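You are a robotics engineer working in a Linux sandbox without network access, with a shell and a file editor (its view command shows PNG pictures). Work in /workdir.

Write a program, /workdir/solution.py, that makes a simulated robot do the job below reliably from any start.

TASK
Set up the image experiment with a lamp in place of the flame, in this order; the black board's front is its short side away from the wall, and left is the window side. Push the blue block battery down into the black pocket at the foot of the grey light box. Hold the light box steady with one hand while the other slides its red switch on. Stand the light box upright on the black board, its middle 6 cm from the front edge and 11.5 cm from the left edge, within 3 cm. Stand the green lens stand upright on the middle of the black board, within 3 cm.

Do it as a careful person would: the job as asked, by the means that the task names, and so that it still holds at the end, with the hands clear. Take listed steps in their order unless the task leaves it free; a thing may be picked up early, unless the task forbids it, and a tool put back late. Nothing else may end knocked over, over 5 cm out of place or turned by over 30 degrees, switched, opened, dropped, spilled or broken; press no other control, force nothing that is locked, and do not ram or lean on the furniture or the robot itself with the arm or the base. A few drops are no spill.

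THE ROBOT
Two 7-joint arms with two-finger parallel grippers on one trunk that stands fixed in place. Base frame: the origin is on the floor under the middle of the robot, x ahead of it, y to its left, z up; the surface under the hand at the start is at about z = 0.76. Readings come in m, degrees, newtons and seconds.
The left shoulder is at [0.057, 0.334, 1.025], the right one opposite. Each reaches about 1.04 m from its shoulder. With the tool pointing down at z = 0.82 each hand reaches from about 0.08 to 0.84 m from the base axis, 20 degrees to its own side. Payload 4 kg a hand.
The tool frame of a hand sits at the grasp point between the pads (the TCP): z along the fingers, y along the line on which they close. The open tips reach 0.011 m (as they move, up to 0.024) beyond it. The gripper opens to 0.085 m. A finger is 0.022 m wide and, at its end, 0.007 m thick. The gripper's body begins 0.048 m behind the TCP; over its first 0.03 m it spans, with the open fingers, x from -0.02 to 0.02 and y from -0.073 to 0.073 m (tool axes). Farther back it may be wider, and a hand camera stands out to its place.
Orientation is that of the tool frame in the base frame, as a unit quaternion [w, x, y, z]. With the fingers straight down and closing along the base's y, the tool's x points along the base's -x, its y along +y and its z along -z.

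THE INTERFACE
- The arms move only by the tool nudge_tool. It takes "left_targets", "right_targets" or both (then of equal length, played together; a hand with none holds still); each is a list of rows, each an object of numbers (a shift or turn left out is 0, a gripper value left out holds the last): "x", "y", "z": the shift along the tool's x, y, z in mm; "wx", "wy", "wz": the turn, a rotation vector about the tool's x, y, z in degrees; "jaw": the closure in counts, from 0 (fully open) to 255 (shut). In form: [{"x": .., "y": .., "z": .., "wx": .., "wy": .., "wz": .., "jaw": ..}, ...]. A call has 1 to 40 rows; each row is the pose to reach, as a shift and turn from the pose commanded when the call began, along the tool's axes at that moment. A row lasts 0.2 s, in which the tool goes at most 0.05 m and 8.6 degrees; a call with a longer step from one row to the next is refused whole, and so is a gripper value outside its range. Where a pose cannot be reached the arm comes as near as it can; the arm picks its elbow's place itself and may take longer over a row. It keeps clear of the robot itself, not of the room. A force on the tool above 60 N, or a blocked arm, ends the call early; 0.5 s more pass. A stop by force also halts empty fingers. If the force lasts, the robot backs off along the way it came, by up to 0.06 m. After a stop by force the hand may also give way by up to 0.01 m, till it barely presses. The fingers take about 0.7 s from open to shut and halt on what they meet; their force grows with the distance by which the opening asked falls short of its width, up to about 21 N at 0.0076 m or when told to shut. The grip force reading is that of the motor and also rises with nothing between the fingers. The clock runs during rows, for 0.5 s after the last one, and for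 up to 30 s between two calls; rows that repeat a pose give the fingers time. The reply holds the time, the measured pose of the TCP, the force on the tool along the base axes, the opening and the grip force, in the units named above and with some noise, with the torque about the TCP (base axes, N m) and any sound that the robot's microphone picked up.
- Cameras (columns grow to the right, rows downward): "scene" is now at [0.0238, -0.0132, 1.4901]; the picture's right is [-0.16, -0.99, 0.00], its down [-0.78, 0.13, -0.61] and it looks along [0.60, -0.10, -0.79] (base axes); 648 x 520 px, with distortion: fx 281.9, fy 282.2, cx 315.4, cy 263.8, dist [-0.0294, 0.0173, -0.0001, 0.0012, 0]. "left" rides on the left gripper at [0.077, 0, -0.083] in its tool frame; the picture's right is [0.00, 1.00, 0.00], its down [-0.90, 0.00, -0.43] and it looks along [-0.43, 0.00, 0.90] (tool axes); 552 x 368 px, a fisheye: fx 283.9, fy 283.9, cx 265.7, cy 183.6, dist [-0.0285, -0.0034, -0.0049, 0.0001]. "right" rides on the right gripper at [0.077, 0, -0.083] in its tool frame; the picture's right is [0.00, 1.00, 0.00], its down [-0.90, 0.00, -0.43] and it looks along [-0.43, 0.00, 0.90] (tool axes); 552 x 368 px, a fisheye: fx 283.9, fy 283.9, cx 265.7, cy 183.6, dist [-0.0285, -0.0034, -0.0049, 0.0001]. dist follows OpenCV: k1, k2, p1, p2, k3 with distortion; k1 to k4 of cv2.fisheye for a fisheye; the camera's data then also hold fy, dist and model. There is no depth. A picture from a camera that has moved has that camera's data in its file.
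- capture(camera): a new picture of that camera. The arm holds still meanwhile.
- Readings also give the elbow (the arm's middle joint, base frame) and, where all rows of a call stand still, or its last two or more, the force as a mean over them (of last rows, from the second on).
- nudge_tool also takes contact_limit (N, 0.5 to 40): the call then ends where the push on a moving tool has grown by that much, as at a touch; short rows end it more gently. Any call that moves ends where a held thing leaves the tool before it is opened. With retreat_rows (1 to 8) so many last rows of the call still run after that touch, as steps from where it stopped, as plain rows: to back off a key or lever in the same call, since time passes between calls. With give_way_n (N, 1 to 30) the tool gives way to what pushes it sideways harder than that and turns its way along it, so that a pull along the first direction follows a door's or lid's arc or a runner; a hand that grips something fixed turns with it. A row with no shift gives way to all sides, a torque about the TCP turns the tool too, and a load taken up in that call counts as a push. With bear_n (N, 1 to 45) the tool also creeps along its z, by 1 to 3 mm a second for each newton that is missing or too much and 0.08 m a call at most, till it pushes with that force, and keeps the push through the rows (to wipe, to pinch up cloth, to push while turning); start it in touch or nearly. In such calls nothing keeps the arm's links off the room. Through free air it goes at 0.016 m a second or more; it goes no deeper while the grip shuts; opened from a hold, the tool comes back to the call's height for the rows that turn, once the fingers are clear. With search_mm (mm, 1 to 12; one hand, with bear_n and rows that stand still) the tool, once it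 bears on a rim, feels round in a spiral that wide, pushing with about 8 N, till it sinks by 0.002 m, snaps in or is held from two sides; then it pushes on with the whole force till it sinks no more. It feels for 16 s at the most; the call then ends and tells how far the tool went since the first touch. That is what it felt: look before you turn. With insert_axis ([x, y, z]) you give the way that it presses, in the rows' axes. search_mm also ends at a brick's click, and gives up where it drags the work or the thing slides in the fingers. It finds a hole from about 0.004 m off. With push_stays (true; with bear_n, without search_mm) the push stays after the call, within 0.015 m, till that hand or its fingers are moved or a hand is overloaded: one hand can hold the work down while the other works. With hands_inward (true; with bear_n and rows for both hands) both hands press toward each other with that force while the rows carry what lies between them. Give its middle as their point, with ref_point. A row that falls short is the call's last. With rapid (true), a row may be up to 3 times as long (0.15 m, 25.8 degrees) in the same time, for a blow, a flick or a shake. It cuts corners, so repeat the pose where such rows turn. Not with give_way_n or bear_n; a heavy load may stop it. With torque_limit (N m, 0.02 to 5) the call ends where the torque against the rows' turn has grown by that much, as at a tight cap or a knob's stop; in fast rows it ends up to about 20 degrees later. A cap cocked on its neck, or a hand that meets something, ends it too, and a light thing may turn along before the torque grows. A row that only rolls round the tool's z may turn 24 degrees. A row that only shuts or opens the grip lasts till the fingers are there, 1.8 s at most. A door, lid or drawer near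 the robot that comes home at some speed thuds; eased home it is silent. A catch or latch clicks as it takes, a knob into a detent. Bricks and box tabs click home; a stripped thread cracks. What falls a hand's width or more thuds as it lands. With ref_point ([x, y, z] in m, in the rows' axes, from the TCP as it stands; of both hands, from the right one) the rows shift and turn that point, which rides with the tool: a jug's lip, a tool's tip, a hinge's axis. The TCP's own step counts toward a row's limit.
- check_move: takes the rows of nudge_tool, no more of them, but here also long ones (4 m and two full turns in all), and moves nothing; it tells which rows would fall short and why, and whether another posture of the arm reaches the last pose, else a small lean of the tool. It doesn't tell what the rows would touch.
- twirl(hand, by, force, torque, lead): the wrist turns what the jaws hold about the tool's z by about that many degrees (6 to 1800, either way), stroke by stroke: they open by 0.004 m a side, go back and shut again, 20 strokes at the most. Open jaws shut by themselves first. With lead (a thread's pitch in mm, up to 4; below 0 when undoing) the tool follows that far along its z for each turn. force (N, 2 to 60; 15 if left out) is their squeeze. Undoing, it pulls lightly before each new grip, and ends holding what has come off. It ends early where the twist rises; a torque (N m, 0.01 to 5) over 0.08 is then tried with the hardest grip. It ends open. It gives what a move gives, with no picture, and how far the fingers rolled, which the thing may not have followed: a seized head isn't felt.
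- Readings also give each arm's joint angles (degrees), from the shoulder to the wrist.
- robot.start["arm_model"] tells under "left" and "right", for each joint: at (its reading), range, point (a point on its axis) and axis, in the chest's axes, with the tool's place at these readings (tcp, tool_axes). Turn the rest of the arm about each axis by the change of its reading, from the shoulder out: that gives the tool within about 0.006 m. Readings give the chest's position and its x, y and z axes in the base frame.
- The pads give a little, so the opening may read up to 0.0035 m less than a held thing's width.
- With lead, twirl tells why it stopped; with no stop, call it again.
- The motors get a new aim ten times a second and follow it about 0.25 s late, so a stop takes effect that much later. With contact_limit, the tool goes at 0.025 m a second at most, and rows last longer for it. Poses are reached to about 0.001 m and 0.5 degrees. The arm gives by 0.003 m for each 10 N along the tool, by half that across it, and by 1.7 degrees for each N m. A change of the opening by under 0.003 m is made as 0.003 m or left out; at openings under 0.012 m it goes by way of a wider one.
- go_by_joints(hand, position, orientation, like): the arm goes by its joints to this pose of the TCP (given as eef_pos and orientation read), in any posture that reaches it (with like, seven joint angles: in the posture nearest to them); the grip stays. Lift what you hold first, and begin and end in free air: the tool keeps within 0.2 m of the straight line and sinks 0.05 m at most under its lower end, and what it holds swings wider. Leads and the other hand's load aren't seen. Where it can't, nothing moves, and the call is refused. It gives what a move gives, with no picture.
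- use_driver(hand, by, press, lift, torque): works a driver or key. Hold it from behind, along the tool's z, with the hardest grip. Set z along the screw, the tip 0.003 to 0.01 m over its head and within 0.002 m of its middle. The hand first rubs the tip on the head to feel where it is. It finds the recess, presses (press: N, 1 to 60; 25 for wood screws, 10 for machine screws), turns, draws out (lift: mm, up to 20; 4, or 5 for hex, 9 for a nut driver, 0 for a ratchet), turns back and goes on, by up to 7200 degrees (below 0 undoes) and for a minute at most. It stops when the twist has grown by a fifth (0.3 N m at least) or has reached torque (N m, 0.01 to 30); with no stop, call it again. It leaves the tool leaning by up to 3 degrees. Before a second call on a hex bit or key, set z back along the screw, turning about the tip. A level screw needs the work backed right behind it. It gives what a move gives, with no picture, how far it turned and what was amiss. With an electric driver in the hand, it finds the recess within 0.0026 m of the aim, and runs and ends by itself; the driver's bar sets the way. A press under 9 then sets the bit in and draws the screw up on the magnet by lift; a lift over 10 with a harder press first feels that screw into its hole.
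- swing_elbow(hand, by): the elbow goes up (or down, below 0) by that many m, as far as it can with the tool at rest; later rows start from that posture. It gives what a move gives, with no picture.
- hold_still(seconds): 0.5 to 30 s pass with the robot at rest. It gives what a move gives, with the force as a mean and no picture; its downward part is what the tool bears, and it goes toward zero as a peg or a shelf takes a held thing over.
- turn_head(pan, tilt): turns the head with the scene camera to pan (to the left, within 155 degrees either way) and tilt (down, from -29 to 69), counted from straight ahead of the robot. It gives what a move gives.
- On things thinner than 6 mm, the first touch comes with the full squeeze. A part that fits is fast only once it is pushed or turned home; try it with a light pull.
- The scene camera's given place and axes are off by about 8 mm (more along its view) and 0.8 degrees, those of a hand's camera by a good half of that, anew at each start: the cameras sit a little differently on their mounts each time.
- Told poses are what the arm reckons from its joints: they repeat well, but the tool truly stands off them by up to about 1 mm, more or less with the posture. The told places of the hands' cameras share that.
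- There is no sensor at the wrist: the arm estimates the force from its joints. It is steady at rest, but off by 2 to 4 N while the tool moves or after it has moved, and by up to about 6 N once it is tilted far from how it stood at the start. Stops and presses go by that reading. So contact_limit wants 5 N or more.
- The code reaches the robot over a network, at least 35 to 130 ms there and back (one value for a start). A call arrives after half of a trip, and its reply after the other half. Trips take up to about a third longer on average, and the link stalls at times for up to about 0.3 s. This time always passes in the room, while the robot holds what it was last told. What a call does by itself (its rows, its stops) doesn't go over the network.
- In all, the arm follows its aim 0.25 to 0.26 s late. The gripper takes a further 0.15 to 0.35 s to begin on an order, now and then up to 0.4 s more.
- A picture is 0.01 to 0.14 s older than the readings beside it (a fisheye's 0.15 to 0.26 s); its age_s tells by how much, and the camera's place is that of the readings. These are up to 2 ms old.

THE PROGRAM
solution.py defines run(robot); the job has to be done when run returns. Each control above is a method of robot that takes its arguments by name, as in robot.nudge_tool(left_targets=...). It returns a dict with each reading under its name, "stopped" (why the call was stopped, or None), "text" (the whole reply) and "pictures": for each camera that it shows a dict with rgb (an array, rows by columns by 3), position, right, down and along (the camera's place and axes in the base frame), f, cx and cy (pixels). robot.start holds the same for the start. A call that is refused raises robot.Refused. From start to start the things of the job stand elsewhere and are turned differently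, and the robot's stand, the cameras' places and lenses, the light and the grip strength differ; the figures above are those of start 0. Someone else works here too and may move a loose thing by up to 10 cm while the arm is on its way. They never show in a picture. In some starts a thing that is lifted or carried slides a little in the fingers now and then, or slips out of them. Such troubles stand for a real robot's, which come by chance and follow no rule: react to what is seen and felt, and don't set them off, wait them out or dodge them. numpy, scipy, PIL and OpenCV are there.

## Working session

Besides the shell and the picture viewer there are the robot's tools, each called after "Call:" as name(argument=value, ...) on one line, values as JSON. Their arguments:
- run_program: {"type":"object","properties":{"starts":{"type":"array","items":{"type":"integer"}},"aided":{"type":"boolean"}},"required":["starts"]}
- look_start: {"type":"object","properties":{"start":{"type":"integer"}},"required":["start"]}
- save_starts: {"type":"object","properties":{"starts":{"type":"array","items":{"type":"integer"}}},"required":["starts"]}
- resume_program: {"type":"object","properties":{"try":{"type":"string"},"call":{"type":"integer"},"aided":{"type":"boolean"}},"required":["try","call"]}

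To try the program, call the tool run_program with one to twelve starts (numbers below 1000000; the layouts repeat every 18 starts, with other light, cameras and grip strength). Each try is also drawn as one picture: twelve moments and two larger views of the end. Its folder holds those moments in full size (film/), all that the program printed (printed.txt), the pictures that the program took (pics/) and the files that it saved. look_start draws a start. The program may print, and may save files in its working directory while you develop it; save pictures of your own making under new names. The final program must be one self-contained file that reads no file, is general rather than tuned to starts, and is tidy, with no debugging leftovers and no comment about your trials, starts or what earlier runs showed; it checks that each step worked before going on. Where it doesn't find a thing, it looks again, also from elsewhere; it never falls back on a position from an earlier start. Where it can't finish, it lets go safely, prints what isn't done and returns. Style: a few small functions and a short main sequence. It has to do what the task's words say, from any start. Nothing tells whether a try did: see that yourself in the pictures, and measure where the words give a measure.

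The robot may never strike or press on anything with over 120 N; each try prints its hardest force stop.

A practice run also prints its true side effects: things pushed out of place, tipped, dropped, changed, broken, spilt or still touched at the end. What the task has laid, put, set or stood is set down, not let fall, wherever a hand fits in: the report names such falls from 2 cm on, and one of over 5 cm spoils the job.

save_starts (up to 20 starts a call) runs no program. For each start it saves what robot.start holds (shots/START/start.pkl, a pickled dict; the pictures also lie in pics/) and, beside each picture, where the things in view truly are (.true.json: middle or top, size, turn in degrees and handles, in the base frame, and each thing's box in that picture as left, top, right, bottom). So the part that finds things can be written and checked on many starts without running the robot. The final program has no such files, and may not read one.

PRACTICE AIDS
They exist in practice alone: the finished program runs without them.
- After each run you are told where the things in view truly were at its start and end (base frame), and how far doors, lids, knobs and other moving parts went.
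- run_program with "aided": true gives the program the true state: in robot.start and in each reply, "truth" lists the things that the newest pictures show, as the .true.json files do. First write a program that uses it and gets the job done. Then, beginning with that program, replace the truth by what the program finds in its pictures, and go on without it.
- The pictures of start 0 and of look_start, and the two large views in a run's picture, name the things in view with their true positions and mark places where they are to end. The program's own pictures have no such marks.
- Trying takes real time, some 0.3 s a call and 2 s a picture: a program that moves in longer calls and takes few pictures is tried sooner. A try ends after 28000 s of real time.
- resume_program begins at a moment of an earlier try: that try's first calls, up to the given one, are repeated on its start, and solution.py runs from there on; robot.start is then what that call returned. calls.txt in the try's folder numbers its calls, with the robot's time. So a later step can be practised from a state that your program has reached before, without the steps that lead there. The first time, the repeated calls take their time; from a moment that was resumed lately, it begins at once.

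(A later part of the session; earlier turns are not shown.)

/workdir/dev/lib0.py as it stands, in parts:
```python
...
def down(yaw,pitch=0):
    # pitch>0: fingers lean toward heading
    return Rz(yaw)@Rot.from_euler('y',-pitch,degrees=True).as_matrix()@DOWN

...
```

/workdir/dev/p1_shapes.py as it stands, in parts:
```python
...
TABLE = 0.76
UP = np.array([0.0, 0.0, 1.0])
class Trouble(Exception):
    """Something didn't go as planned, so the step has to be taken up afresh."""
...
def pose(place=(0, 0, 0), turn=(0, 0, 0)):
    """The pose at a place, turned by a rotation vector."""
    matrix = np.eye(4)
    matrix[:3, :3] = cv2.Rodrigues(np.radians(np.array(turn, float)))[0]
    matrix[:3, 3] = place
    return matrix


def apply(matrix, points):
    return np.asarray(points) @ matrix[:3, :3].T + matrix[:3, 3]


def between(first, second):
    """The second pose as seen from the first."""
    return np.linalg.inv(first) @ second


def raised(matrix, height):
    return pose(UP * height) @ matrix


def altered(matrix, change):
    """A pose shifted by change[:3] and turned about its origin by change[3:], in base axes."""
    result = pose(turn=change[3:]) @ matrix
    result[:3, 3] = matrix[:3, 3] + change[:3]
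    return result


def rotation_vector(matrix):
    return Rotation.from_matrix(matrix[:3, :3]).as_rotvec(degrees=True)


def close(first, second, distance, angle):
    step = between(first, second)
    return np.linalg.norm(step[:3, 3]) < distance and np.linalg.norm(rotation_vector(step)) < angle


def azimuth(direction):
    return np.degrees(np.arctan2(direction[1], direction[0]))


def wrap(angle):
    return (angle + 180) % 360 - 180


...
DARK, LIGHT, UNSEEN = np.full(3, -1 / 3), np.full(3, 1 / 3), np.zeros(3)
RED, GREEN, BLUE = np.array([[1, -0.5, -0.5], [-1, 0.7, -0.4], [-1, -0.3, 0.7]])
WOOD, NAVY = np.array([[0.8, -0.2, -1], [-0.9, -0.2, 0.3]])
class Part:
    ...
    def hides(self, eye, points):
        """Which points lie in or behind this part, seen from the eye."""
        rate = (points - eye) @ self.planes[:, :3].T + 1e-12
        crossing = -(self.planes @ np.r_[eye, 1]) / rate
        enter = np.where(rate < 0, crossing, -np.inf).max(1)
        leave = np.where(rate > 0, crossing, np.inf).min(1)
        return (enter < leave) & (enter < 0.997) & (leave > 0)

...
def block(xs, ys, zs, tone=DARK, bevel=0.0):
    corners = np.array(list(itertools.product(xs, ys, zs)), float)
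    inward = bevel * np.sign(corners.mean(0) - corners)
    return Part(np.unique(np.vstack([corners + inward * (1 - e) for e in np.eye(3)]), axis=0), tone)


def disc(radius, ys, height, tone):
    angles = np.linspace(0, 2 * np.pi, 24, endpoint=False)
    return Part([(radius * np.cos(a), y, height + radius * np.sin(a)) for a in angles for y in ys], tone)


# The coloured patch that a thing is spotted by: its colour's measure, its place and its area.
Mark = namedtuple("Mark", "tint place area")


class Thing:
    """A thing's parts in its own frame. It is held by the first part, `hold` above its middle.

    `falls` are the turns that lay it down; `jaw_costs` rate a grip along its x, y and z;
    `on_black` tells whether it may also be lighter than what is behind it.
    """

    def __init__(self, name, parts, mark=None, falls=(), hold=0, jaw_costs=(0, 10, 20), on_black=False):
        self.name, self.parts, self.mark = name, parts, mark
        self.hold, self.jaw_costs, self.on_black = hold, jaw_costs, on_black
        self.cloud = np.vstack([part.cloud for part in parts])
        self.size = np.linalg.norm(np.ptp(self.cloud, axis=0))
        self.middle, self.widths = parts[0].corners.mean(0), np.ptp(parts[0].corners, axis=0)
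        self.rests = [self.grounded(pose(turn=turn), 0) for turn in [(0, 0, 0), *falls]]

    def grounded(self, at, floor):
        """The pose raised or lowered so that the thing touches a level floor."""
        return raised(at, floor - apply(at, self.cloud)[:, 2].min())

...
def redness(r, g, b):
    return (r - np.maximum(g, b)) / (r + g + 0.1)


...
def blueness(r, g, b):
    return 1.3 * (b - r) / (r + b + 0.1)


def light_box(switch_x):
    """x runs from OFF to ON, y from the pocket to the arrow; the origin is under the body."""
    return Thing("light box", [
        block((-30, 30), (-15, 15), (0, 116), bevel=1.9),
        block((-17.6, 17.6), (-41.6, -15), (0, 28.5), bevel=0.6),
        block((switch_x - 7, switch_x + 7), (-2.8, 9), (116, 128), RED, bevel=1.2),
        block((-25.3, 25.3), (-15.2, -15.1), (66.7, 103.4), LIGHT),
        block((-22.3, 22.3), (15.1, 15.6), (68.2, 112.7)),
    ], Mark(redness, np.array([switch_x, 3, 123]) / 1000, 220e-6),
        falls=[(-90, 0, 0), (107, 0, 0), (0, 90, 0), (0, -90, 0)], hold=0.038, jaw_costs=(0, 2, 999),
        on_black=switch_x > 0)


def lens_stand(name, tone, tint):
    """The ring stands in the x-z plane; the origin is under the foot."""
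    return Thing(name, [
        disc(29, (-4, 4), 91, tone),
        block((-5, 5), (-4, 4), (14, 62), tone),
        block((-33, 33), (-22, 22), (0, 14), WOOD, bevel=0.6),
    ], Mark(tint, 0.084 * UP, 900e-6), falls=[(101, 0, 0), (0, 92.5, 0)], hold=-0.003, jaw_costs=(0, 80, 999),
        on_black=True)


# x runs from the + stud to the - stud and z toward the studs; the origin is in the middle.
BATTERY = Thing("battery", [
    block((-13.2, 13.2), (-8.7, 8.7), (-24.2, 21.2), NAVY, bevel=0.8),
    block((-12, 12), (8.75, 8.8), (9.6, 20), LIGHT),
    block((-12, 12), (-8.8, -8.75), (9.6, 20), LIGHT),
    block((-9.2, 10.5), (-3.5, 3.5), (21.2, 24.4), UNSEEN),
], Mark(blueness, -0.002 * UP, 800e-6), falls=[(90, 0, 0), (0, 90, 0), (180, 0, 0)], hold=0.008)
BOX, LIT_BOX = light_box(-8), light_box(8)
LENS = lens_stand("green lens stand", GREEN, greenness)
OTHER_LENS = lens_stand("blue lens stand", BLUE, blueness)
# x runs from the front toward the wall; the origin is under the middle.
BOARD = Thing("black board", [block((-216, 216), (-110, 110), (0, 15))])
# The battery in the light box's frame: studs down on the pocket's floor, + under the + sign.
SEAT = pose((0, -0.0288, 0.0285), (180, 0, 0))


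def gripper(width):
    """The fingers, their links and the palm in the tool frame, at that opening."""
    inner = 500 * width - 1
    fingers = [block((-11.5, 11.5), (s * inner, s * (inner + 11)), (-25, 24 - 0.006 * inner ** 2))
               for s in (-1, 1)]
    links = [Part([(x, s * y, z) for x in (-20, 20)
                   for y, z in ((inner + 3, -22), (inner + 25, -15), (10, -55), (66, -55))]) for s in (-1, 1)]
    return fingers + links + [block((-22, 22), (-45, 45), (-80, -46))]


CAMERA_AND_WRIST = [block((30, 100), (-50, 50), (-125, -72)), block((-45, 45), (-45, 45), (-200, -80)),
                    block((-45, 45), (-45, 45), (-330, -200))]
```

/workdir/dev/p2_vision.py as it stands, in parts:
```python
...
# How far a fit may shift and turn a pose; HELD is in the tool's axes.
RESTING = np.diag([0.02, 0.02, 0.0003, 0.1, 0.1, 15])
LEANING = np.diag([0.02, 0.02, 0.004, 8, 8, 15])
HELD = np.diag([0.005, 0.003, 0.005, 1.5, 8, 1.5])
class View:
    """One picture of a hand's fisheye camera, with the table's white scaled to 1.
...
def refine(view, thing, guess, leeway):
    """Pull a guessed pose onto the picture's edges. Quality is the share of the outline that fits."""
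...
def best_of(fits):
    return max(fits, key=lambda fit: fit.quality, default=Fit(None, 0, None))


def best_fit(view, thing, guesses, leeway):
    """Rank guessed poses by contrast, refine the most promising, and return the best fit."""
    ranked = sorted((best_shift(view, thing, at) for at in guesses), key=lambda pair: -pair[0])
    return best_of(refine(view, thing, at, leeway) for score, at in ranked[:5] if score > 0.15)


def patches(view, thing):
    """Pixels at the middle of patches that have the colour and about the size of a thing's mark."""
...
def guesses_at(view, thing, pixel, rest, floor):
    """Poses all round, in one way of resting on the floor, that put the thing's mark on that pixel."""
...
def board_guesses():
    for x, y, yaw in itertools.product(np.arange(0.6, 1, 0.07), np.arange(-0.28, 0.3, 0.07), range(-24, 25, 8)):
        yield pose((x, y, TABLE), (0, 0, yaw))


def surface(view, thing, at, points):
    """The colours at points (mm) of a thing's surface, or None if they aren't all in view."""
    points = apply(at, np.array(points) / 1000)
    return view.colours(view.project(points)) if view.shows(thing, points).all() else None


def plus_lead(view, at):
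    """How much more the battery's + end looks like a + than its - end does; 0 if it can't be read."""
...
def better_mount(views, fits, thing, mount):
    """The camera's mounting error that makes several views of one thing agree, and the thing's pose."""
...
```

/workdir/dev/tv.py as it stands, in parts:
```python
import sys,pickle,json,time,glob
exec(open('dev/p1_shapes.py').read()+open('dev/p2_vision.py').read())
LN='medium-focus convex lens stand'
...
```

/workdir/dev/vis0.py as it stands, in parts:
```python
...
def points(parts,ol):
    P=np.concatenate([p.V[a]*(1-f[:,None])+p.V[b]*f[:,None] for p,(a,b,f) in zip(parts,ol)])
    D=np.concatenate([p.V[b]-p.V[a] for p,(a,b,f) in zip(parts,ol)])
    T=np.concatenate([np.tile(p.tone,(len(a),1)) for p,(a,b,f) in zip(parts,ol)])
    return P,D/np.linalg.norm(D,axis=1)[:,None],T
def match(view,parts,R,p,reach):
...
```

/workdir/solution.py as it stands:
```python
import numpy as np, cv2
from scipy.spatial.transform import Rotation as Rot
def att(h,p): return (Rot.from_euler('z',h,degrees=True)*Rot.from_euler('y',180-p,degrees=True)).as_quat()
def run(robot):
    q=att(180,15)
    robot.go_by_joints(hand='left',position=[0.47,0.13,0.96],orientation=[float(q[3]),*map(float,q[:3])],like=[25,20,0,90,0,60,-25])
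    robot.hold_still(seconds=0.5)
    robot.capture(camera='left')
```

```bash
cd /workdir; python - <<'E'
p=open('dev/p1_shapes.py').read()
a=p.index("# The coloured patch that a thing"); b=p.index("    def grounded(")
p=p[:a]+'''# The coloured patch that a thing is spotted by: its colour's measure, its place and its area.
Mark = namedtuple("Mark", "tint place area")
# A way to hold a thing: the axis that the jaws close along, the height on its z axis, the width
# there, how far the TCP may stay short of that point, and a cost.
Grip = namedtuple("Grip", "axis height width short cost")


class Thing:
    """A thing's parts in its own frame, the main one first.

    `falls` are the turns that lay it down; `on_black` lets it be lighter than its background.
    """

    def __init__(self, name, parts, mark=None, grips=(), falls=(), on_black=False):
        self.name, self.parts, self.mark, self.grips, self.on_black = name, parts, mark, grips, on_black
        self.cloud = np.vstack([part.cloud for part in parts])
        self.size = np.linalg.norm(np.ptp(self.cloud, axis=0))
        self.middle = parts[0].corners.mean(0)
        self.rests = [self.grounded(pose(turn=turn), 0) for turn in [(0, 0, 0), *falls]]

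'''+p[b:]
a=p.index("def light_box("); b=p.index("def gripper(")
p=p[:a]+'''def light_box(switch_x):
    """x runs from OFF to ON, y from the pocket to the arrow; the origin is under the body."""
    parts = [block((-30, 30), (-15, 15), (0, 116), bevel=1.9),
             block((-17.6, 17.6), (-41.6, -15), (0, 28.5), bevel=0.6),
             block((switch_x - 7, switch_x + 7), (-2.8, 9), (116, 128), RED, bevel=1.2),
             block((-25.3, 25.3), (-15.2, -15.1), (66.7, 103.4), LIGHT),
             block((-22.3, 22.3), (15.1, 15.6), (68.2, 112.7))]
    return Thing("light box", parts, Mark(redness, np.array([switch_x, 3, 123]) / 1000, 220e-6),
                 grips=[Grip(0, 0.094, 0.06, 0.024, 0), Grip(1, 0.094, 0.03, 0.024, 4)],
                 falls=[(-90, 0, 0), (107, 0, 0), (0, 90, 0), (0, -90, 0)], on_black=switch_x > 0)


def lens_stand(name, tone, tint):
    """The ring stands in the x-z plane; the origin is under the foot."""
    parts = [disc(29, (-4, 4), 91, tone),
             block((-5, 5), (-4, 4), (14, 62), tone),
             block((-33, 33), (-22, 22), (0, 14), WOOD, bevel=0.6)]
    return Thing(name, parts, Mark(tint, 0.084 * UP, 900e-6),
                 grips=[Grip(0, 0.085, 0.058, 0, 0), Grip(0, 0.007, 0.066, 0.03, 300),
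                        Grip(1, 0.007, 0.044, 0.03, 300)],
                 falls=[(101, 0, 0), (0, 92.5, 0)], on_black=True)


def battery():
    """x runs from the + stud to the - stud and z toward the studs; the origin is in the middle."""
    parts = [block((-13.2, 13.2), (-8.7, 8.7), (-24.2, 21.2), NAVY, bevel=0.8),
             block((-12, 12), (8.75, 8.8), (9.6, 20), LIGHT),
             block((-12, 12), (-8.8, -8.75), (9.6, 20), LIGHT),
             block((-9.2, 10.5), (-3.5, 3.5), (21.2, 24.4), UNSEEN)]
    return Thing("battery", parts, Mark(blueness, -0.002 * UP, 800e-6),
                 grips=[Grip(0, 0.006, 0.0264, 0.03, 0), Grip(1, 0.006, 0.0174, 0.03, 15),
                        Grip(2, 0, 0.0486, 0.03, 15)],
                 falls=[(180, 0, 0), (90, 0, 0), (-90, 0, 0), (0, 90, 0), (0, -90, 0)])


BATTERY, BOX, LIT_BOX = battery(), light_box(-8), light_box(8)
LENS = lens_stand("green lens stand", GREEN, greenness)
OTHER_LENS = lens_stand("blue lens stand", BLUE, blueness)
# The board's x runs from its front toward the wall; the origin is under its middle.
BOARD = Thing("black board", [block((-216, 216), (-110, 110), (0, 15))])
BOARD_CORNER = BOARD.cloud.max(0)
# The battery in the light box's frame: studs down on the pocket's floor, + under the + sign.
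SEAT = pose((0, -0.0288, 0.0285), (180, 0, 0))


'''+p[b:]
open('dev/p1_shapes.py','w').write(p)
p=open('dev/p2_vision.py').read()
p=p.replace("RESTING = np.diag([0.02, 0.02, 0.0003, 0.1, 0.1, 15])","RESTING = np.diag([0.02, 0.02, 0, 0, 0, 15])")
open('dev/p2_vision.py','w').write(p)
E
cat > dev/p3_hand.py <<'E'


# ---------------------------------------------------------------- moving

HIGH = 0.99  # a tool at this height is clear of everything on the table


def stance(place, heading, pitch, roll=0):
    """A tool pose. With no heading and pitch the fingers point down and the camera is toward the robot."""
    return pose(place, (0, 0, heading)) @ pose(turn=(roll, 0, 0)) @ pose(turn=(0, 180 - pitch, 0))


def at_least(tool, height):
    return raised(tool, max(0, height - tool[2, 3]))


class Hand:
    """One arm with its gripper and camera."""

    def __init__(self, robot, side, sign):
        self.robot, self.side, self.sign = robot, side, sign
        self.shoulder = np.array([0.057, 0.334 * sign, 1.025])
        self.home = stance((0.32, 0.4 * sign, 1.05), 180, 0)
        self.mount = np.eye(4)
        self.read(robot.start)

    def read(self, reply):
        turn = Rotation.from_quat(np.roll(reply[self.side + "_orientation"], -1)).as_rotvec(degrees=True)
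        self.tool = pose(reply[self.side + "_eef_pos"], turn)
        self.width, self.stopped = reply[self.side + "_width"], reply.get("stopped")

    def easy_heading(self, place):
        """The heading at which the wrist is in the middle of its range."""
        return azimuth(place - self.shoulder) + 180 * self.sign

    def coordinates(self, tool):
        """x, y, z, heading, pitch and roll, with the heading counted as the wrist has to turn."""
        heading, roll, tilt = Rotation.from_matrix(tool[:3, :3]).as_euler("ZXY", degrees=True)
        easy = self.easy_heading(tool[:3, 3])
        return np.r_[tool[:3, 3], easy + wrap(heading - easy), wrap(180 - tilt), roll]

    def strain(self, tool):
        """A cost that grows as a pose, or the way up from it, nears the arm's limits."""
        heading, pitch = self.coordinates(tool)[3:5]
        wrists = np.array([apply(t, -0.31 * UP) for t in (tool, at_least(tool, HIGH))])
        stretch = np.linalg.norm(wrists - self.shoulder, axis=1)
        excess = [(stretch.max() - 0.64) / 0.008, (0.36 - stretch.min()) / 0.008, (abs(pitch) - 55) / 1.5,
                  (abs(heading - self.easy_heading(tool[:3, 3])) - 130) / 4]
        return np.sum(np.maximum(excess, 0) ** 2)

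    def way(self, start, end, step, turn=7):
        """Poses from after the start up to the end, at most a step and a turn apart."""
        first, last = self.coordinates(start), self.coordinates(end)
        count = int(max(np.linalg.norm((last - first)[:3]) / step, np.linalg.norm((last - first)[3:]) / turn))
        return [stance(c[:3], *c[3:]) for c in np.linspace(first, last, count + 2)[1:]]

    def follow(self, tools, **options):
        """Go through the poses, till something stops the arm."""
        for k in range(0, len(tools), 20):
            steps = [between(self.tool, tool) for tool in tools[k:k + 20]]
            rows = [dict(zip(("x", "y", "z", "wx", "wy", "wz"),
                             np.r_[1000 * step[:3, 3], rotation_vector(step)].tolist())) for step in steps]
            self.read(self.robot.nudge_tool(**{self.side + "_targets": rows}, **options))
            if self.stopped:
                return

    def confirm(self, tool):
        if not close(self.tool, tool, 0.004, 3):
            raise Trouble(f"the {self.side} hand didn't arrive ({self.stopped or 'out of reach'})")

    def move(self, tool, step=0.035, **options):
        self.follow(self.way(self.tool, tool, step), **options)
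        self.confirm(tool)

    def feel(self, tool, force):
        """Creep toward a pose till the push reaches that force; True if it did."""
        self.follow(self.way(self.tool, tool, 0.002), contact_limit=force)
        return bool(self.stopped)

    def jaws(self, width):
        counts = int(np.clip(round(255 * (1 - width / 0.085)), 0, 255))
        self.read(self.robot.nudge_tool(**{self.side + "_targets": [{"jaw": counts}]}))

    def rise(self):
        if self.tool[2, 3] < HIGH - 0.05:
            self.follow(self.way(self.tool, at_least(self.tool, HIGH), 0.03))

    def travel(self, tool):
        """Go up, across with the arm in its natural posture, and down to a pose in free air."""
        self.rise()
        above = at_least(tool, HIGH)
        twist = self.coordinates(above)[3] - self.easy_heading(above[:3, 3])
        like = [-self.sign * azimuth(above[:3, 3] - self.shoulder), 20, 0, 90, 0, 60, -self.sign * twist]
        try:
            self.read(self.robot.go_by_joints(
                hand=self.side, position=above[:3, 3].tolist(), like=np.array(like).tolist(),
                orientation=np.roll(Rotation.from_matrix(above[:3, :3]).as_quat(), 1).tolist()))
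        except self.robot.Refused:
            self.follow(self.way(self.tool, above, 0.035))
        if not close(self.tool, tool, 0.003, 2):
            self.move(tool)

    def park(self):
        if not close(self.tool, self.home, 0.02, 10):
            self.travel(self.home)

    def picture(self):
        """A picture taken once the arm has come to rest."""
        self.read(self.robot.hold_still(seconds=0.5))
        return self.robot.capture(camera=self.side)["pictures"][self.side]
E
cat > dev/p4_bench.py <<'E'


# ---------------------------------------------------------------- finding things

FAIR, SURE = 0.42, 0.62  # qualities of a fit
EYE, GAZE = np.array([0.077, 0, -0.083]), np.array([-0.34, 0, 0.94])  # the camera, in the tool frame
LOOKOUTS = [((0.6, -0.04), 0), ((0.36, -0.02), 180), ((0.5, 0.2), 300), ((0.55, -0.25), 60),
            ((0.75, -0.05), 180), ((0.35, 0.15), 240), ((0.35, -0.2), 120)]


class Eyes:
    """The two hands as carriers of cameras, and where the things were last seen (`at`)."""

    def __init__(self, robot):
        self.left, self.right = self.hands = Hand(robot, "left", 1), Hand(robot, "right", -1)
        self.at, self.view, self.calibrated = {}, None, False
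        self.dice, self.failures = np.random.default_rng(0), 0

    def whim(self):
        """A random cost, so that what failed repeatedly is tried in another way."""
        return self.dice.uniform(0, 8 * min(4, max(0, self.failures - 1)))

    def floor(self, points, margin=0.0):
        """The height of what lies under each point: the table or, within the margin, the board."""
        local = apply(np.linalg.inv(self.at.get(BOARD, pose((9, 0, 0)))), points)
        return TABLE + BOARD_CORNER[2] * (np.abs(local[..., :2]) < BOARD_CORNER[:2] + margin).all(-1)

    def look(self, hand):
        picture = hand.picture()
        blockers = [(None, each.tool, gripper(each.width)) for each in self.hands]
        blockers += [(thing, at, thing.parts) for thing, at in self.at.items() if thing is not BOARD]
        self.view = View(picture, hand.mount, blockers)
        return self.view

    def look_at(self, hand, target, distance, heading=None, pitch=10):
        """Look at a point, from as near that heading and pitch as the arm comes with ease."""
        def cost(h, p, tool):
            eye = apply(tool, EYE)
            hidden = sum(part.hides(*(apply(np.linalg.inv(at), q) for q in (eye, target[None])))[0]
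                         for thing, at in self.at.items() for part in thing.parts[:1]
                         if thing is not BOARD and np.linalg.norm((at[:3, 3] - target)[:2]) > 0.04)
            turn = 0.03 * abs(wrap(h - now)) if heading is None else 0.5 * abs(wrap(h - heading))
            return hand.strain(tool) + 50 * hidden + turn + 0.3 * abs(p - pitch) + self.whim()

        now = hand.coordinates(hand.tool)[3]
        options = [(h, p, at_least(stance(target, h, p) @ pose(-EYE - distance * GAZE), HIGH - 0.045))
                   for h in range(0, 360, 20) for p in range(-50, 31, 10)]
        (self.left if hand is self.right else self.right).park()
        hand.travel(min(options, key=lambda option: cost(*option))[2])
        return self.look(hand)

    def guesses(self, thing):
        """Groups of poses that a thing may have in the newest view."""
        if thing is BOARD:
            return [board_guesses()]
        return [guesses_at(self.view, thing, pixel, rest, self.floor)
                for pixel in patches(self.view, thing) for rest in thing.rests]

    def settled(self, thing, at):
        """The nearest pose in which the thing rests flat."""
        up = at[:3, :3] @ max((rest[2, :3] for rest in thing.rests), key=lambda rest_up: rest_up @ at[2, :3])
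        level = altered(at, np.r_[0, 0, 0, Rotation.align_vectors(UP, up)[0].as_rotvec(degrees=True)])
        return thing.grounded(level, TABLE if thing is BOARD else self.floor(apply(at, thing.middle)))

    def note(self, thing, at):
        """Keep a fitted pose; the battery's ends are told apart wherever its signs can be read."""
        reverse = thing is BATTERY and plus_lead(self.view, at) < -0.05
        self.at[thing] = at @ pose(turn=(0, 0, 180 * reverse))

    def spot(self, thing):
        """Seek a thing in the newest view: where it was, then anywhere, then also leaning."""
        view, last = self.view, [self.at[thing]] if thing in self.at else []
        fit = best_fit(view, thing, [self.settled(thing, at) for at in last], RESTING)
        if fit.quality < SURE:
            fit = best_of([fit] + [best_fit(view, thing, group, RESTING) for group in self.guesses(thing)])
        if fit.quality < SURE and thing is not BOARD:
            leaning = best_of(best_fit(view, thing, group, LEANING) for group in [last, *self.guesses(thing)])
            fit = leaning if leaning.quality > max(SURE, fit.quality + 0.15) else fit
        if fit.quality > FAIR:
            self.note(thing, fit.pose)
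        return fit.quality > FAIR

    def survey(self, things, lookout=LOOKOUTS[0]):
        self.look_at(self.right, np.r_[lookout[0], TABLE], 0.42, lookout[1], 0)
        for thing in things:
            self.spot(thing)

    def find(self, thing, heading=None):
        """A thing's pose from a close look; if it isn't where it was, it is sought all over the table."""
        for lookout in LOOKOUTS + LOOKOUTS[:1]:
            if thing in self.at:
                self.look_at(self.right, apply(self.at[thing], thing.middle), 0.22 + 0.45 * thing.size, heading)
                if self.spot(thing):
                    return self.at[thing]
                del self.at[thing]
            self.survey([thing], lookout)
        raise Trouble(f"the {thing.name} can't be found")

    def track(self, hand, thing):
        """Refit a thing from where the hand is; it has to be about where it was."""
        last = self.at[thing]
        view = self.look(hand)
        fit = best_of([refine(view, thing, last, RESTING), best_fit(view, thing, [last], RESTING)])
        if fit.quality > 0.3:
            self.note(thing, fit.pose)
        if fit.quality <= 0.3 or not close(last, self.at[thing], 0.02, 20):
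            raise Trouble(f"the {thing.name} isn't as it was last seen")
        return self.at[thing]

    def calibrate(self, hand, thing):
        """Work out how the hand's camera sits on its mount, from views all round a thing."""
        middle, views, fits = apply(self.at[thing], thing.middle), [], []
        for twist, pitch, distance in ((-130, 20, 0.24), (-60, -20, 0.2), (0, -40, 0.3), (60, 0, 0.2), (130, 0, 0.22)):
            views.append(self.look_at(hand, middle, distance, hand.easy_heading(middle) + twist, pitch))
            fits.append(best_fit(views[-1], thing, [self.at[thing]], RESTING))
            if fits[-1].quality < 0.2:
                raise Trouble(f"the {thing.name} isn't as it was last seen")
        mount, at = better_mount(views, fits, thing, hand.mount)
        checks = [refine(view, thing, at, RESTING) for view in views]
        if not all(fit.quality > 0.3 and close(fit.pose, at, 0.004, 4) for fit in checks):
            raise Trouble(f"the views of the {thing.name} don't agree")
        hand.mount, self.at[thing], self.calibrated = mount, at, True


# ---------------------------------------------------------------- handling things

# A thing in a hand: the tool's pose in the thing's frame, and the thing's width between the jaws.
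Hold = namedtuple("Hold", "hand thing grasp width")
SKIM = 0.012  # things are carried this low, so that a slip does no harm
JAW_ROOM = 0.025


def gap(parts, at, points):
    local = apply(np.linalg.inv(at), points)
    return min(part.distance(local).min() for part in parts)


def crowding(parts, at, points):
    """A cost that grows as the parts come near the points."""
    return (400 * max(0, 0.025 - gap(parts, at, points))) ** 2


class Bench(Eyes):
    """Picks things up, carries them and sets them down."""

    hold = None

    def others(self, thing):
        """Points on all the things that stand on the table, but this one."""
        return np.vstack([(9, 0, 0)] + [apply(at, other.cloud) for other, at in self.at.items()
                                        if other not in (thing, BOARD)])

    def headroom(self, points, margin=0.0):
        return (points[:, 2] - self.floor(points, margin)).min()

    def grasps(self, thing, goal):
        """Grasps, with their costs and widths, that suit the thing both where it is and at the goal."""
        at, others = self.at[thing], self.others(thing)
        for grip in thing.grips:
            shut, spread = gripper(grip.width), gripper(min(0.085, grip.width + JAW_ROOM)) + CAMERA_AND_WRIST
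            corners, line = np.vstack([part.corners for part in shut + CAMERA_AND_WRIST]), at[:3, grip.axis]
            if max(abs(line[2]), abs(goal[2, grip.axis])) > 0.4:
                continue
            for side, pitch in itertools.product((1, -1), range(-55, 56, 5)):
                roll = side * np.degrees(np.arcsin(line[2]))
                aim = between(at, stance(apply(at, grip.height * UP), azimuth(line) - 90 * side, pitch, roll))
                for short in np.arange(0, grip.short + 0.001, 0.002):
                    grasp = aim @ pose(-short * UP)
                    if (min(self.headroom(apply(end @ grasp, corners)) for end in (at, goal)) > 0.002
                            and gap(spread, grasp, thing.cloud) > 0.002):
                        cost = sum(crowding(spread, end @ grasp, others) for end in (at, goal))
                        yield cost + grip.cost + 1000 * short + 0.3 * abs(pitch), grasp, grip.width
                        break

    def plan(self, thing, goals):
        """The cheapest hold, and the one of the goals that it leads to."""
        options = []
        for goal in goals:
            for (cost, grasp, width), hand in itertools.product(self.grasps(thing, goal), self.hands):
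                ends = self.at[thing] @ grasp, goal @ grasp
                turn = abs(hand.coordinates(ends[0])[3] - hand.coordinates(ends[1])[3])
                cost += sum(map(hand.strain, ends)) + 0.03 * turn + 5 * (hand is self.left) + self.whim()
                options.append((cost, Hold(hand, thing, grasp, width), goal))
        if not options:
            raise Trouble(f"there is no way to take the {thing.name}")
        return min(options, key=lambda option: option[0])[1:]

    def pick(self, hold):
        """Come down on a thing, looking on the way, and close the jaws on it."""
        hand, thing, grasp, width = hold
        (self.left if hand is self.right else self.right).park()
        hand.travel(raised(self.at[thing] @ grasp, 0.08))
        hand.jaws(width + JAW_ROOM)
        hand.move(raised(self.track(hand, thing) @ grasp, 0.07))
        hand.move(self.at[thing] @ grasp, 0.005, contact_limit=8)
        if not close(self.track(hand, thing) @ grasp, hand.tool, 0.002, 3):
            hand.move(self.at[thing] @ grasp, 0.003, contact_limit=8)
        hand.jaws(0)
        self.hold = hold._replace(grasp=grasp @ pose(between(self.at[thing] @ grasp, hand.tool)[:3, 3] * (1, 0, 1)))
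        if not -0.005 < hand.width - width < 0.003:
            raise Trouble(f"the jaws didn't close on the {thing.name} as they should")

    def check_hold(self):
        """See that the thing is still in the jaws, and allow for it if it has slid."""
        hand, thing, grasp, width = self.hold
        self.at[thing] = at = hand.tool @ np.linalg.inv(grasp)
        view = self.look(hand)
        if hand.width < width - 0.007:
            raise Trouble(f"the {thing.name} slipped out")
        leeway = np.kron(np.eye(2), hand.tool[:3, :3]) @ HELD
        fit = refine(view, thing, at, leeway)
        if fit.quality < SURE:
            guesses = [raised(hand.tool @ pose(turn=(0, swing, 0)) @ np.linalg.inv(grasp), -sunk)
                       for sunk in np.arange(0, 0.03, 0.006) for swing in (0, -15, 15)]
            fit = best_of([fit] + [refine(view, thing, guess, leeway) for guess in guesses])
        if fit.quality > 0.5 and not close(fit.pose, at, 0.003, 4):
            self.at[thing], self.hold = fit.pose, self.hold._replace(grasp=between(fit.pose, hand.tool))

    def skimming(self, tool):
        """That tool pose, at the height at which the held thing just clears the table or the board."""
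        cloud = apply(tool @ np.linalg.inv(self.hold.grasp), self.hold.thing.cloud)
        return raised(tool, SKIM - self.headroom(cloud, 0.025))

    def route(self, goal):
        """Tool poses on the roomiest way to the goal: to a point between, a turn there, and on."""
        hand, thing, grasp, width = self.hold
        start, end, others = hand.tool, goal @ grasp, self.others(thing)
        parts, load = gripper(width) + CAMERA_AND_WRIST, np.linalg.inv(grasp)

        def stops(via):
            return [pose(via - tool[:3, 3]) @ tool for tool in (start, end)] + [end]

        def cost(via):
            legs = zip([start] + stops(via), stops(via))
            tools = [self.skimming(tool) for leg in legs for tool in hand.way(*leg, 0.035, 25)]
            length = sum(np.linalg.norm((via - tool[:3, 3])[:2]) for tool in (start, end))
            return 100 * length + 2 * np.mean([hand.strain(tool) + crowding(parts, tool, others)
                                               + crowding(thing.parts, tool @ load, others) for tool in tools])

        middle, offsets = (start[:3, 3] + end[:3, 3]) / 2, np.linspace(-0.14, 0.14, 9)
        vias = [start[:3, 3], end[:3, 3]] + [middle + (x, y, 0) for x in offsets for y in offsets]
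        return stops(min((via for via in vias if via[0] > min(0.33, start[0, 3], end[0, 3]) - 0.001), key=cost))

    def carry(self, goal):
        """Carry the held thing low to just above the goal, checking the hold every few centimetres."""
        hand = self.hold.hand
        hand.move(self.skimming(hand.tool), 0.005)
        self.check_hold()
        for stop in self.route(goal):
            tools = [] if close(hand.tool, self.skimming(stop), 0.003, 2) else hand.way(hand.tool, stop, 0.012)
            for k in range(0, len(tools), 6):
                stretch = [self.skimming(tool) for tool in tools[k:k + 6]]
                hand.follow(stretch)
                hand.confirm(stretch[-1])
                self.check_hold()
        hand.move(self.skimming(goal @ self.hold.grasp), 0.005)

    def let_go(self):
        """Set down what is held, right where it is, and lift both hands clear."""
        if self.hold:
            (hand, thing, grasp, width), self.hold = self.hold, None
            drop = self.headroom(apply(hand.tool @ np.linalg.inv(grasp), thing.cloud))
            if drop > 0.005 and hand.width > width - 0.007:
                hand.feel(raised(hand.tool, -drop - 0.004), 6)
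            if thing in self.at:
                self.at[thing] = hand.tool @ np.linalg.inv(grasp)
            hand.jaws(width + JAW_ROOM)
            hand.rise()
        for hand in self.hands:
            hand.rise()

    def move(self, thing, goals):
        """Move a thing from where it was last seen to one of the goals."""
        hold, goal = self.plan(thing, goals)
        self.pick(hold)
        self.carry(goal)
        self.let_go()
E
cat > dev/p5_job.py <<'E'


# ---------------------------------------------------------------- the job

TURNING_SPOT = np.array([0.36, -0.03, TABLE])
WORKING_SPOT = np.array([0.42, 0.13, TABLE])
ELBOW_ROOM = [block((-90, 130), (-55, 55), (0, 130))]
SQUARE_TURNS = Rotation.create_group("O").as_matrix()
# Tool poses in the light box's frame.
PUSHING = stance((0, -0.0448, 0.057), 90, 35)
STEADYING = stance((-0.035, 0, 0.08), 0, 50)
SLIDING = stance((-0.008, 0.003, 0.143), 90, 0)
# Offsets (m) at which the battery feels for the pocket, in the light box's frame.
PROBES = [(x / 1000, y / 1000, 0) for x in (0, 2.5, -2.5) for y in (0, 1.7, -1.7, 3.4, -3.4)]
# Places on the board, 6 cm from its front and 11.5 cm from its left edge for the light box.
BOX_PLACES = [pose(BOARD_CORNER * (-1, 1, 1) + (0.066, -0.115, 0), (0, 0, -90))]
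LENS_PLACES = [pose(BOARD_CORNER[2] * UP, (0, 0, yaw)) for yaw in (-90, 90)]


def roomy(bench, thing, spot):
    """A spot on the table, shifted sideways if other things leave no room to work there."""
    others = bench.others(thing)
    return spot + min(((0, y, 0) for y in (0, -0.04, 0.04, -0.08, 0.08, -0.12)),
                      key=lambda y: crowding(ELBOW_ROOM, pose(spot + y), others) + 300 * abs(y[1]))


def squared(thing, at, turn, spot):
    """The thing turned, squared up to the base's axes, and laid on the table at a spot."""
    turned = (pose(turn=turn) @ at)[:3, :3]
    square = pose(turn=rotation_vector(max(SQUARE_TURNS, key=lambda axes: (axes * turned).sum())))
    return thing.grounded(pose(spot - apply(square, thing.middle)) @ square, TABLE)


def line_up(bench, thing, axis, heading):
    """Bring a thing to the turning spot with an axis toward a heading; True if it lay so already."""
    at = bench.at[thing]
    goal = squared(thing, at, (0, 0, heading - azimuth(at[:3, axis])), roomy(bench, thing, TURNING_SPOT))
    if close(at, goal, 0.045, 12):
        return True
    bench.move(thing, [goal])
    return False


def tip(bench, thing):
    """Give a thing a quarter turn that brings its top toward the robot."""
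    at = bench.at[thing]
    bench.move(thing, [squared(thing, at, (0, -90, 0), apply(at, thing.middle))])


def stand(bench, thing, find_goals, distance, angle):
    """Move a thing, standing it up if it has fallen, till it is seen to stand at one of the goals."""
    for _ in range(6):
        goals, at = find_goals(), bench.find(thing)
        if at[2, 2] > 0.995 and any(close(at, goal, distance, angle) for goal in goals):
            return
        if at[2, 2] > 0.8:
            bench.move(thing, goals)
        elif line_up(bench, thing, 2, 0):
            tip(bench, thing)
    raise Trouble(f"the {thing.name} doesn't stay where it is put")


def turn_battery_over(bench):
    """Tip the battery till its studs point down, or will after the quarter turn on the way to the pocket."""
    for _ in range(10):
        at = bench.find(BATTERY)
        if line_up(bench, BATTERY, *((0, -90) if abs(at[2, 0]) < 0.7 else (1, 0))):
            if min(at[0, 2], at[2, 2]) < -0.8:
                return
            tip(bench, BATTERY)
    raise Trouble("the battery doesn't stay as it is turned")


def bring_box_near(bench):
    """Stand the light box where both hands reach it, with its pocket toward the robot."""
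    stand(bench, BOX, lambda: [pose(roomy(bench, BOX, WORKING_SPOT), (0, 0, -90))], 0.045, 12)


def feel_into_pocket(bench):
    """Lower the held battery at one offset after another till it enters, then push it home."""
    hand = bench.hold.hand
    for offset in PROBES:
        home = bench.at[BOX] @ pose(offset) @ SEAT @ bench.hold.grasp
        hand.move(raised(home, 0.03), 0.006, contact_limit=10)
        hand.feel(raised(home, 0.014), 6)
        if hand.tool[2, 3] < home[2, 3] + 0.02:
            hand.feel(raised(home, -0.006), 14)
        if hand.width < bench.hold.width - 0.007:
            raise Trouble("the battery slipped out")
        if hand.tool[2, 3] < home[2, 3] + 0.003:
            return True
        hand.move(at_least(hand.tool, home[2, 3] + 0.03), 0.006)
    return False


def push_battery_home(bench):
    in_front = bench.at[BOX] @ pose((0, -0.05, 0)) @ SEAT
    bench.pick(Hold(bench.right, BATTERY, between(SEAT, PUSHING), BATTERY.grips[0].width))
    bench.carry(in_front)
    bench.right.move(raised(bench.right.tool, 0.023), 0.006)
    bench.track(bench.right, BOX)
    bench.check_hold()
    if not feel_into_pocket(bench):
        bench.right.move(raised(in_front @ bench.hold.grasp, 0.03), 0.006)
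        raise Trouble("the battery doesn't enter the pocket")
    bench.let_go()


def battery_is_in(bench):
    """Whether the battery's blue end shows at its seat."""
    box = bench.find(BOX, heading=0)
    end = [(x, y, -24.2) for x in (-8, 0, 8) for y in (-4, 0, 4)]
    colours = surface(bench.view, BATTERY, box @ SEAT, end)
    return colours is not None and np.median(blueness(*colours.T)) > 0.15


def insert_battery(bench):
    if not (bench.calibrated and battery_is_in(bench)):
        turn_battery_over(bench)
        bring_box_near(bench)
        if not bench.calibrated:
            bench.calibrate(bench.right, BOX)
        push_battery_home(bench)
        if not battery_is_in(bench):
            raise Trouble("the battery isn't seen in the pocket")
    bench.at.pop(BATTERY, None)


def switch_is_on(bench):
    """Whether the newest view shows red at the ON end of the switch's way, and none at the OFF end."""
    ends = [surface(bench.view, BOX, bench.at[BOX], [(x, y, 127) for y in (1, 3, 5)]) for x in (-11, 11)]
    if any(colours is None for colours in ends):
        raise Trouble("the switch can't be seen")
    off, on = (redness(*colours.T).mean() for colours in ends)
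    return on > 0.15 and on > off + 0.1


def slide_switch(bench):
    """The left hand holds the light box by its side while a finger of the right pushes the switch."""
    right = bench.right
    bench.pick(Hold(bench.left, BOX, STEADYING, BOX.grips[1].width))
    right.travel(raised(bench.at[BOX] @ SLIDING, 0.05))
    right.jaws(0.03)
    box = bench.track(right, BOX)
    right.move(raised(box @ SLIDING, 0.03))
    right.move(box @ SLIDING, 0.005, contact_limit=8)
    right.feel(box @ pose((0.03, 0, 0)) @ SLIDING, 12)
    right.move(pose(-0.005 * box[:3, 0]) @ right.tool)
    right.park()
    bench.let_go()


def arrow_glows(bench):
    box = bench.at[BOX]
    view = bench.look_at(bench.left, apply(box, BOX.middle), 0.24, azimuth(-box[:3, 1]), 20)
    colours = surface(view, BOX, box, list(itertools.product(range(-9, 10, 2), [15.7], range(78, 104, 2))))
    return colours is not None and np.percentile(colours.mean(1), 95) > 1


def switch_on(bench):
    bring_box_near(bench)
    if not switch_is_on(bench):
        slide_switch(bench)
        bench.find(BOX)
        if not switch_is_on(bench):
            raise Trouble("the switch didn't move")
    if not arrow_glows(bench):
        print("The battery is in and the switch is on, but the lamp isn't seen to glow.")
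    bench.at[LIT_BOX] = bench.at.pop(BOX)


def stand_on_board(bench, thing, places):
    stand(bench, thing, lambda: [board @ place for board in [bench.find(BOARD)] for place in places], 0.013, 12)


def place_box(bench):
    stand_on_board(bench, LIT_BOX, BOX_PLACES)


def place_lens(bench):
    stand_on_board(bench, LENS, LENS_PLACES)


def persist(bench, step, things):
    """Look over the table and take a step, again and again if need be; True once it has worked."""
    for bench.failures in range(8):
        try:
            bench.let_go()
            bench.survey([BOARD, *things, LENS, OTHER_LENS])
            step(bench)
            return True
        except (Trouble, bench.right.robot.Refused) as trouble:
            print(f"Taking it up again: {trouble}.")
    return False


STEPS = [("push the battery into the pocket", insert_battery, [BOX, BATTERY]),
         ("slide the switch on", switch_on, [BOX]),
         ("stand the light box on the board", place_box, [LIT_BOX]),
         ("stand the green lens stand on the board", place_lens, [LIT_BOX]),
         ("see that the light box still stands in its place", place_box, [LIT_BOX])]


def run(robot):
    bench = Bench(robot)
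    for done, (_, step, things) in enumerate(STEPS):
        if not persist(bench, step, things):
            print("Not done:", "; ".join(words for words, _, _ in STEPS[done:]))
            break
    else:
        print("The experiment is set up.")
    bench.let_go()
E
cat > dev/tail.py <<'E'


# ======== development logging
import pickle, time, sys, re, traceback
_LOG, _OUT, _S = [], open("trace.txt", "w"), dict(t=0, truth=None, n=0, t0=time.time(), calls=0)
def _say(*a): print("%5.1f #%d" % (_S["t"], _S["calls"]), *a, file=_OUT, flush=True)
_NAMES = {"battery": "block battery", "light box": "light box", "green lens stand": "medium-focus convex lens stand", "blue lens stand": "concave lens stand", "black board": "base board"}
_CENTRE = {"battery": (0, 0, 0), "light box": (0, -0.0135, 0.058), "green lens stand": (0, 0, 0.06), "blue lens stand": (0, 0, 0.06), "black board": (0, 0, 0.0075)}
def _err(thing, at):
    t = {t["name"]: t for t in _S["truth"] or []}.get(_NAMES[thing.name])
    c = apply(at, _CENTRE[thing.name]); s = "%s at %s yaw %.0f tilt %.0f" % (thing.name[:9], (c * 1000).round().astype(int), azimuth(at[:3, 0]), np.degrees(np.arccos(np.clip(at[2, 2], -1, 1))))
    if t is None: return s
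    m = 90 if thing is BOARD else 360 if thing.name == "light box" else 180
    return s + " ERR %s y%.0f t%.0f" % (((c - t["centre"]) * 1000).round().astype(int), (azimuth(at[:3, 0]) - t["yaw"] + m / 2) % m - m / 2, np.degrees(np.arccos(np.clip(at[2, 2], -1, 1))) - t["tilt"])
class _Robot:
    def __init__(s, r): s.r = r; s.start = r.start; s.Refused = r.Refused
    def __getattr__(s, name):
        def call(**kw):
            _S["calls"] += 1
            try: rep = getattr(s.r, name)(**kw)
            except s.Refused as e:
                _S["calls"] -= 1; _say("REFUSED", name, str(e)[:300]); raise
            _S["t"] = rep.get("t", _S["t"])
            if name == "capture": _S["truth"] = rep.get("truth")
            elif name != "hold_still":
                side = kw.get("hand") or ("left" if "left_targets" in kw else "right")
                extra = [l for l in rep["text"].split("\n") if not re.match(r"(t:|left_|right_|chest|head|left joints|right joints)", l)]
                R = Rotation.from_quat(np.roll(rep[side + "_orientation"], -1)).as_euler("ZXY", degrees=True)
                _say("      .", name[:2], side[0], (np.array(rep[side + "_eef_pos"]) * 1000).round(1), "h%.0f p%.0f w%.1f" % (R[0], wrap(180 - R[2]), rep[side + "_width"] * 1000), rep[side + "_contact_force"], np.round(rep[side + "_joint angles"]).astype(int), " | ".join(extra)[:160])
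            return rep
        return call
def _wrap(cls, name, after):
    f = getattr(cls, name) if isinstance(cls, type) else cls[name]
    def g(*a, **k):
        try: r = f(*a, **k)
        except Trouble as e:
            if not hasattr(e, "said"): e.said = 1; _say("TROUBLE in", name, e, "q%.2f" % _S.get("q", 0))
            raise
        after(r, *a); return r
    setattr(cls, name, g) if isinstance(cls, type) else cls.__setitem__(name, g)
def _looked(r, b, hand):
    _S["n"] += 1; _S["q"] = 0
    _LOG.append(dict(n=_S["n"], call=_S["calls"], side=hand.side, tools=[(h.tool, h.width) for h in b.hands], mount=hand.mount, truth=_S["truth"], at={[k for k, v in globals().items() if v is t][0]: a for t, a in b.at.items()}, hold=b.hold and (b.hold.thing.name, b.hold.grasp)))
def _q(r, *a): _S["q"] = max(_S.get("q", 0), r.quality)
def _report(what, thing, at):
    _say(what, "pic", _S["n"], "q%.2f" % _S["q"], _err(thing, at) if at is not None else thing.name + " NONE"); _S["q"] = 0
_wrap(Eyes, "look", _looked); _wrap(globals(), "refine", _q)
_wrap(Eyes, "spot", lambda r, b, t: _report("spot", t, b.at[t] if r else None))
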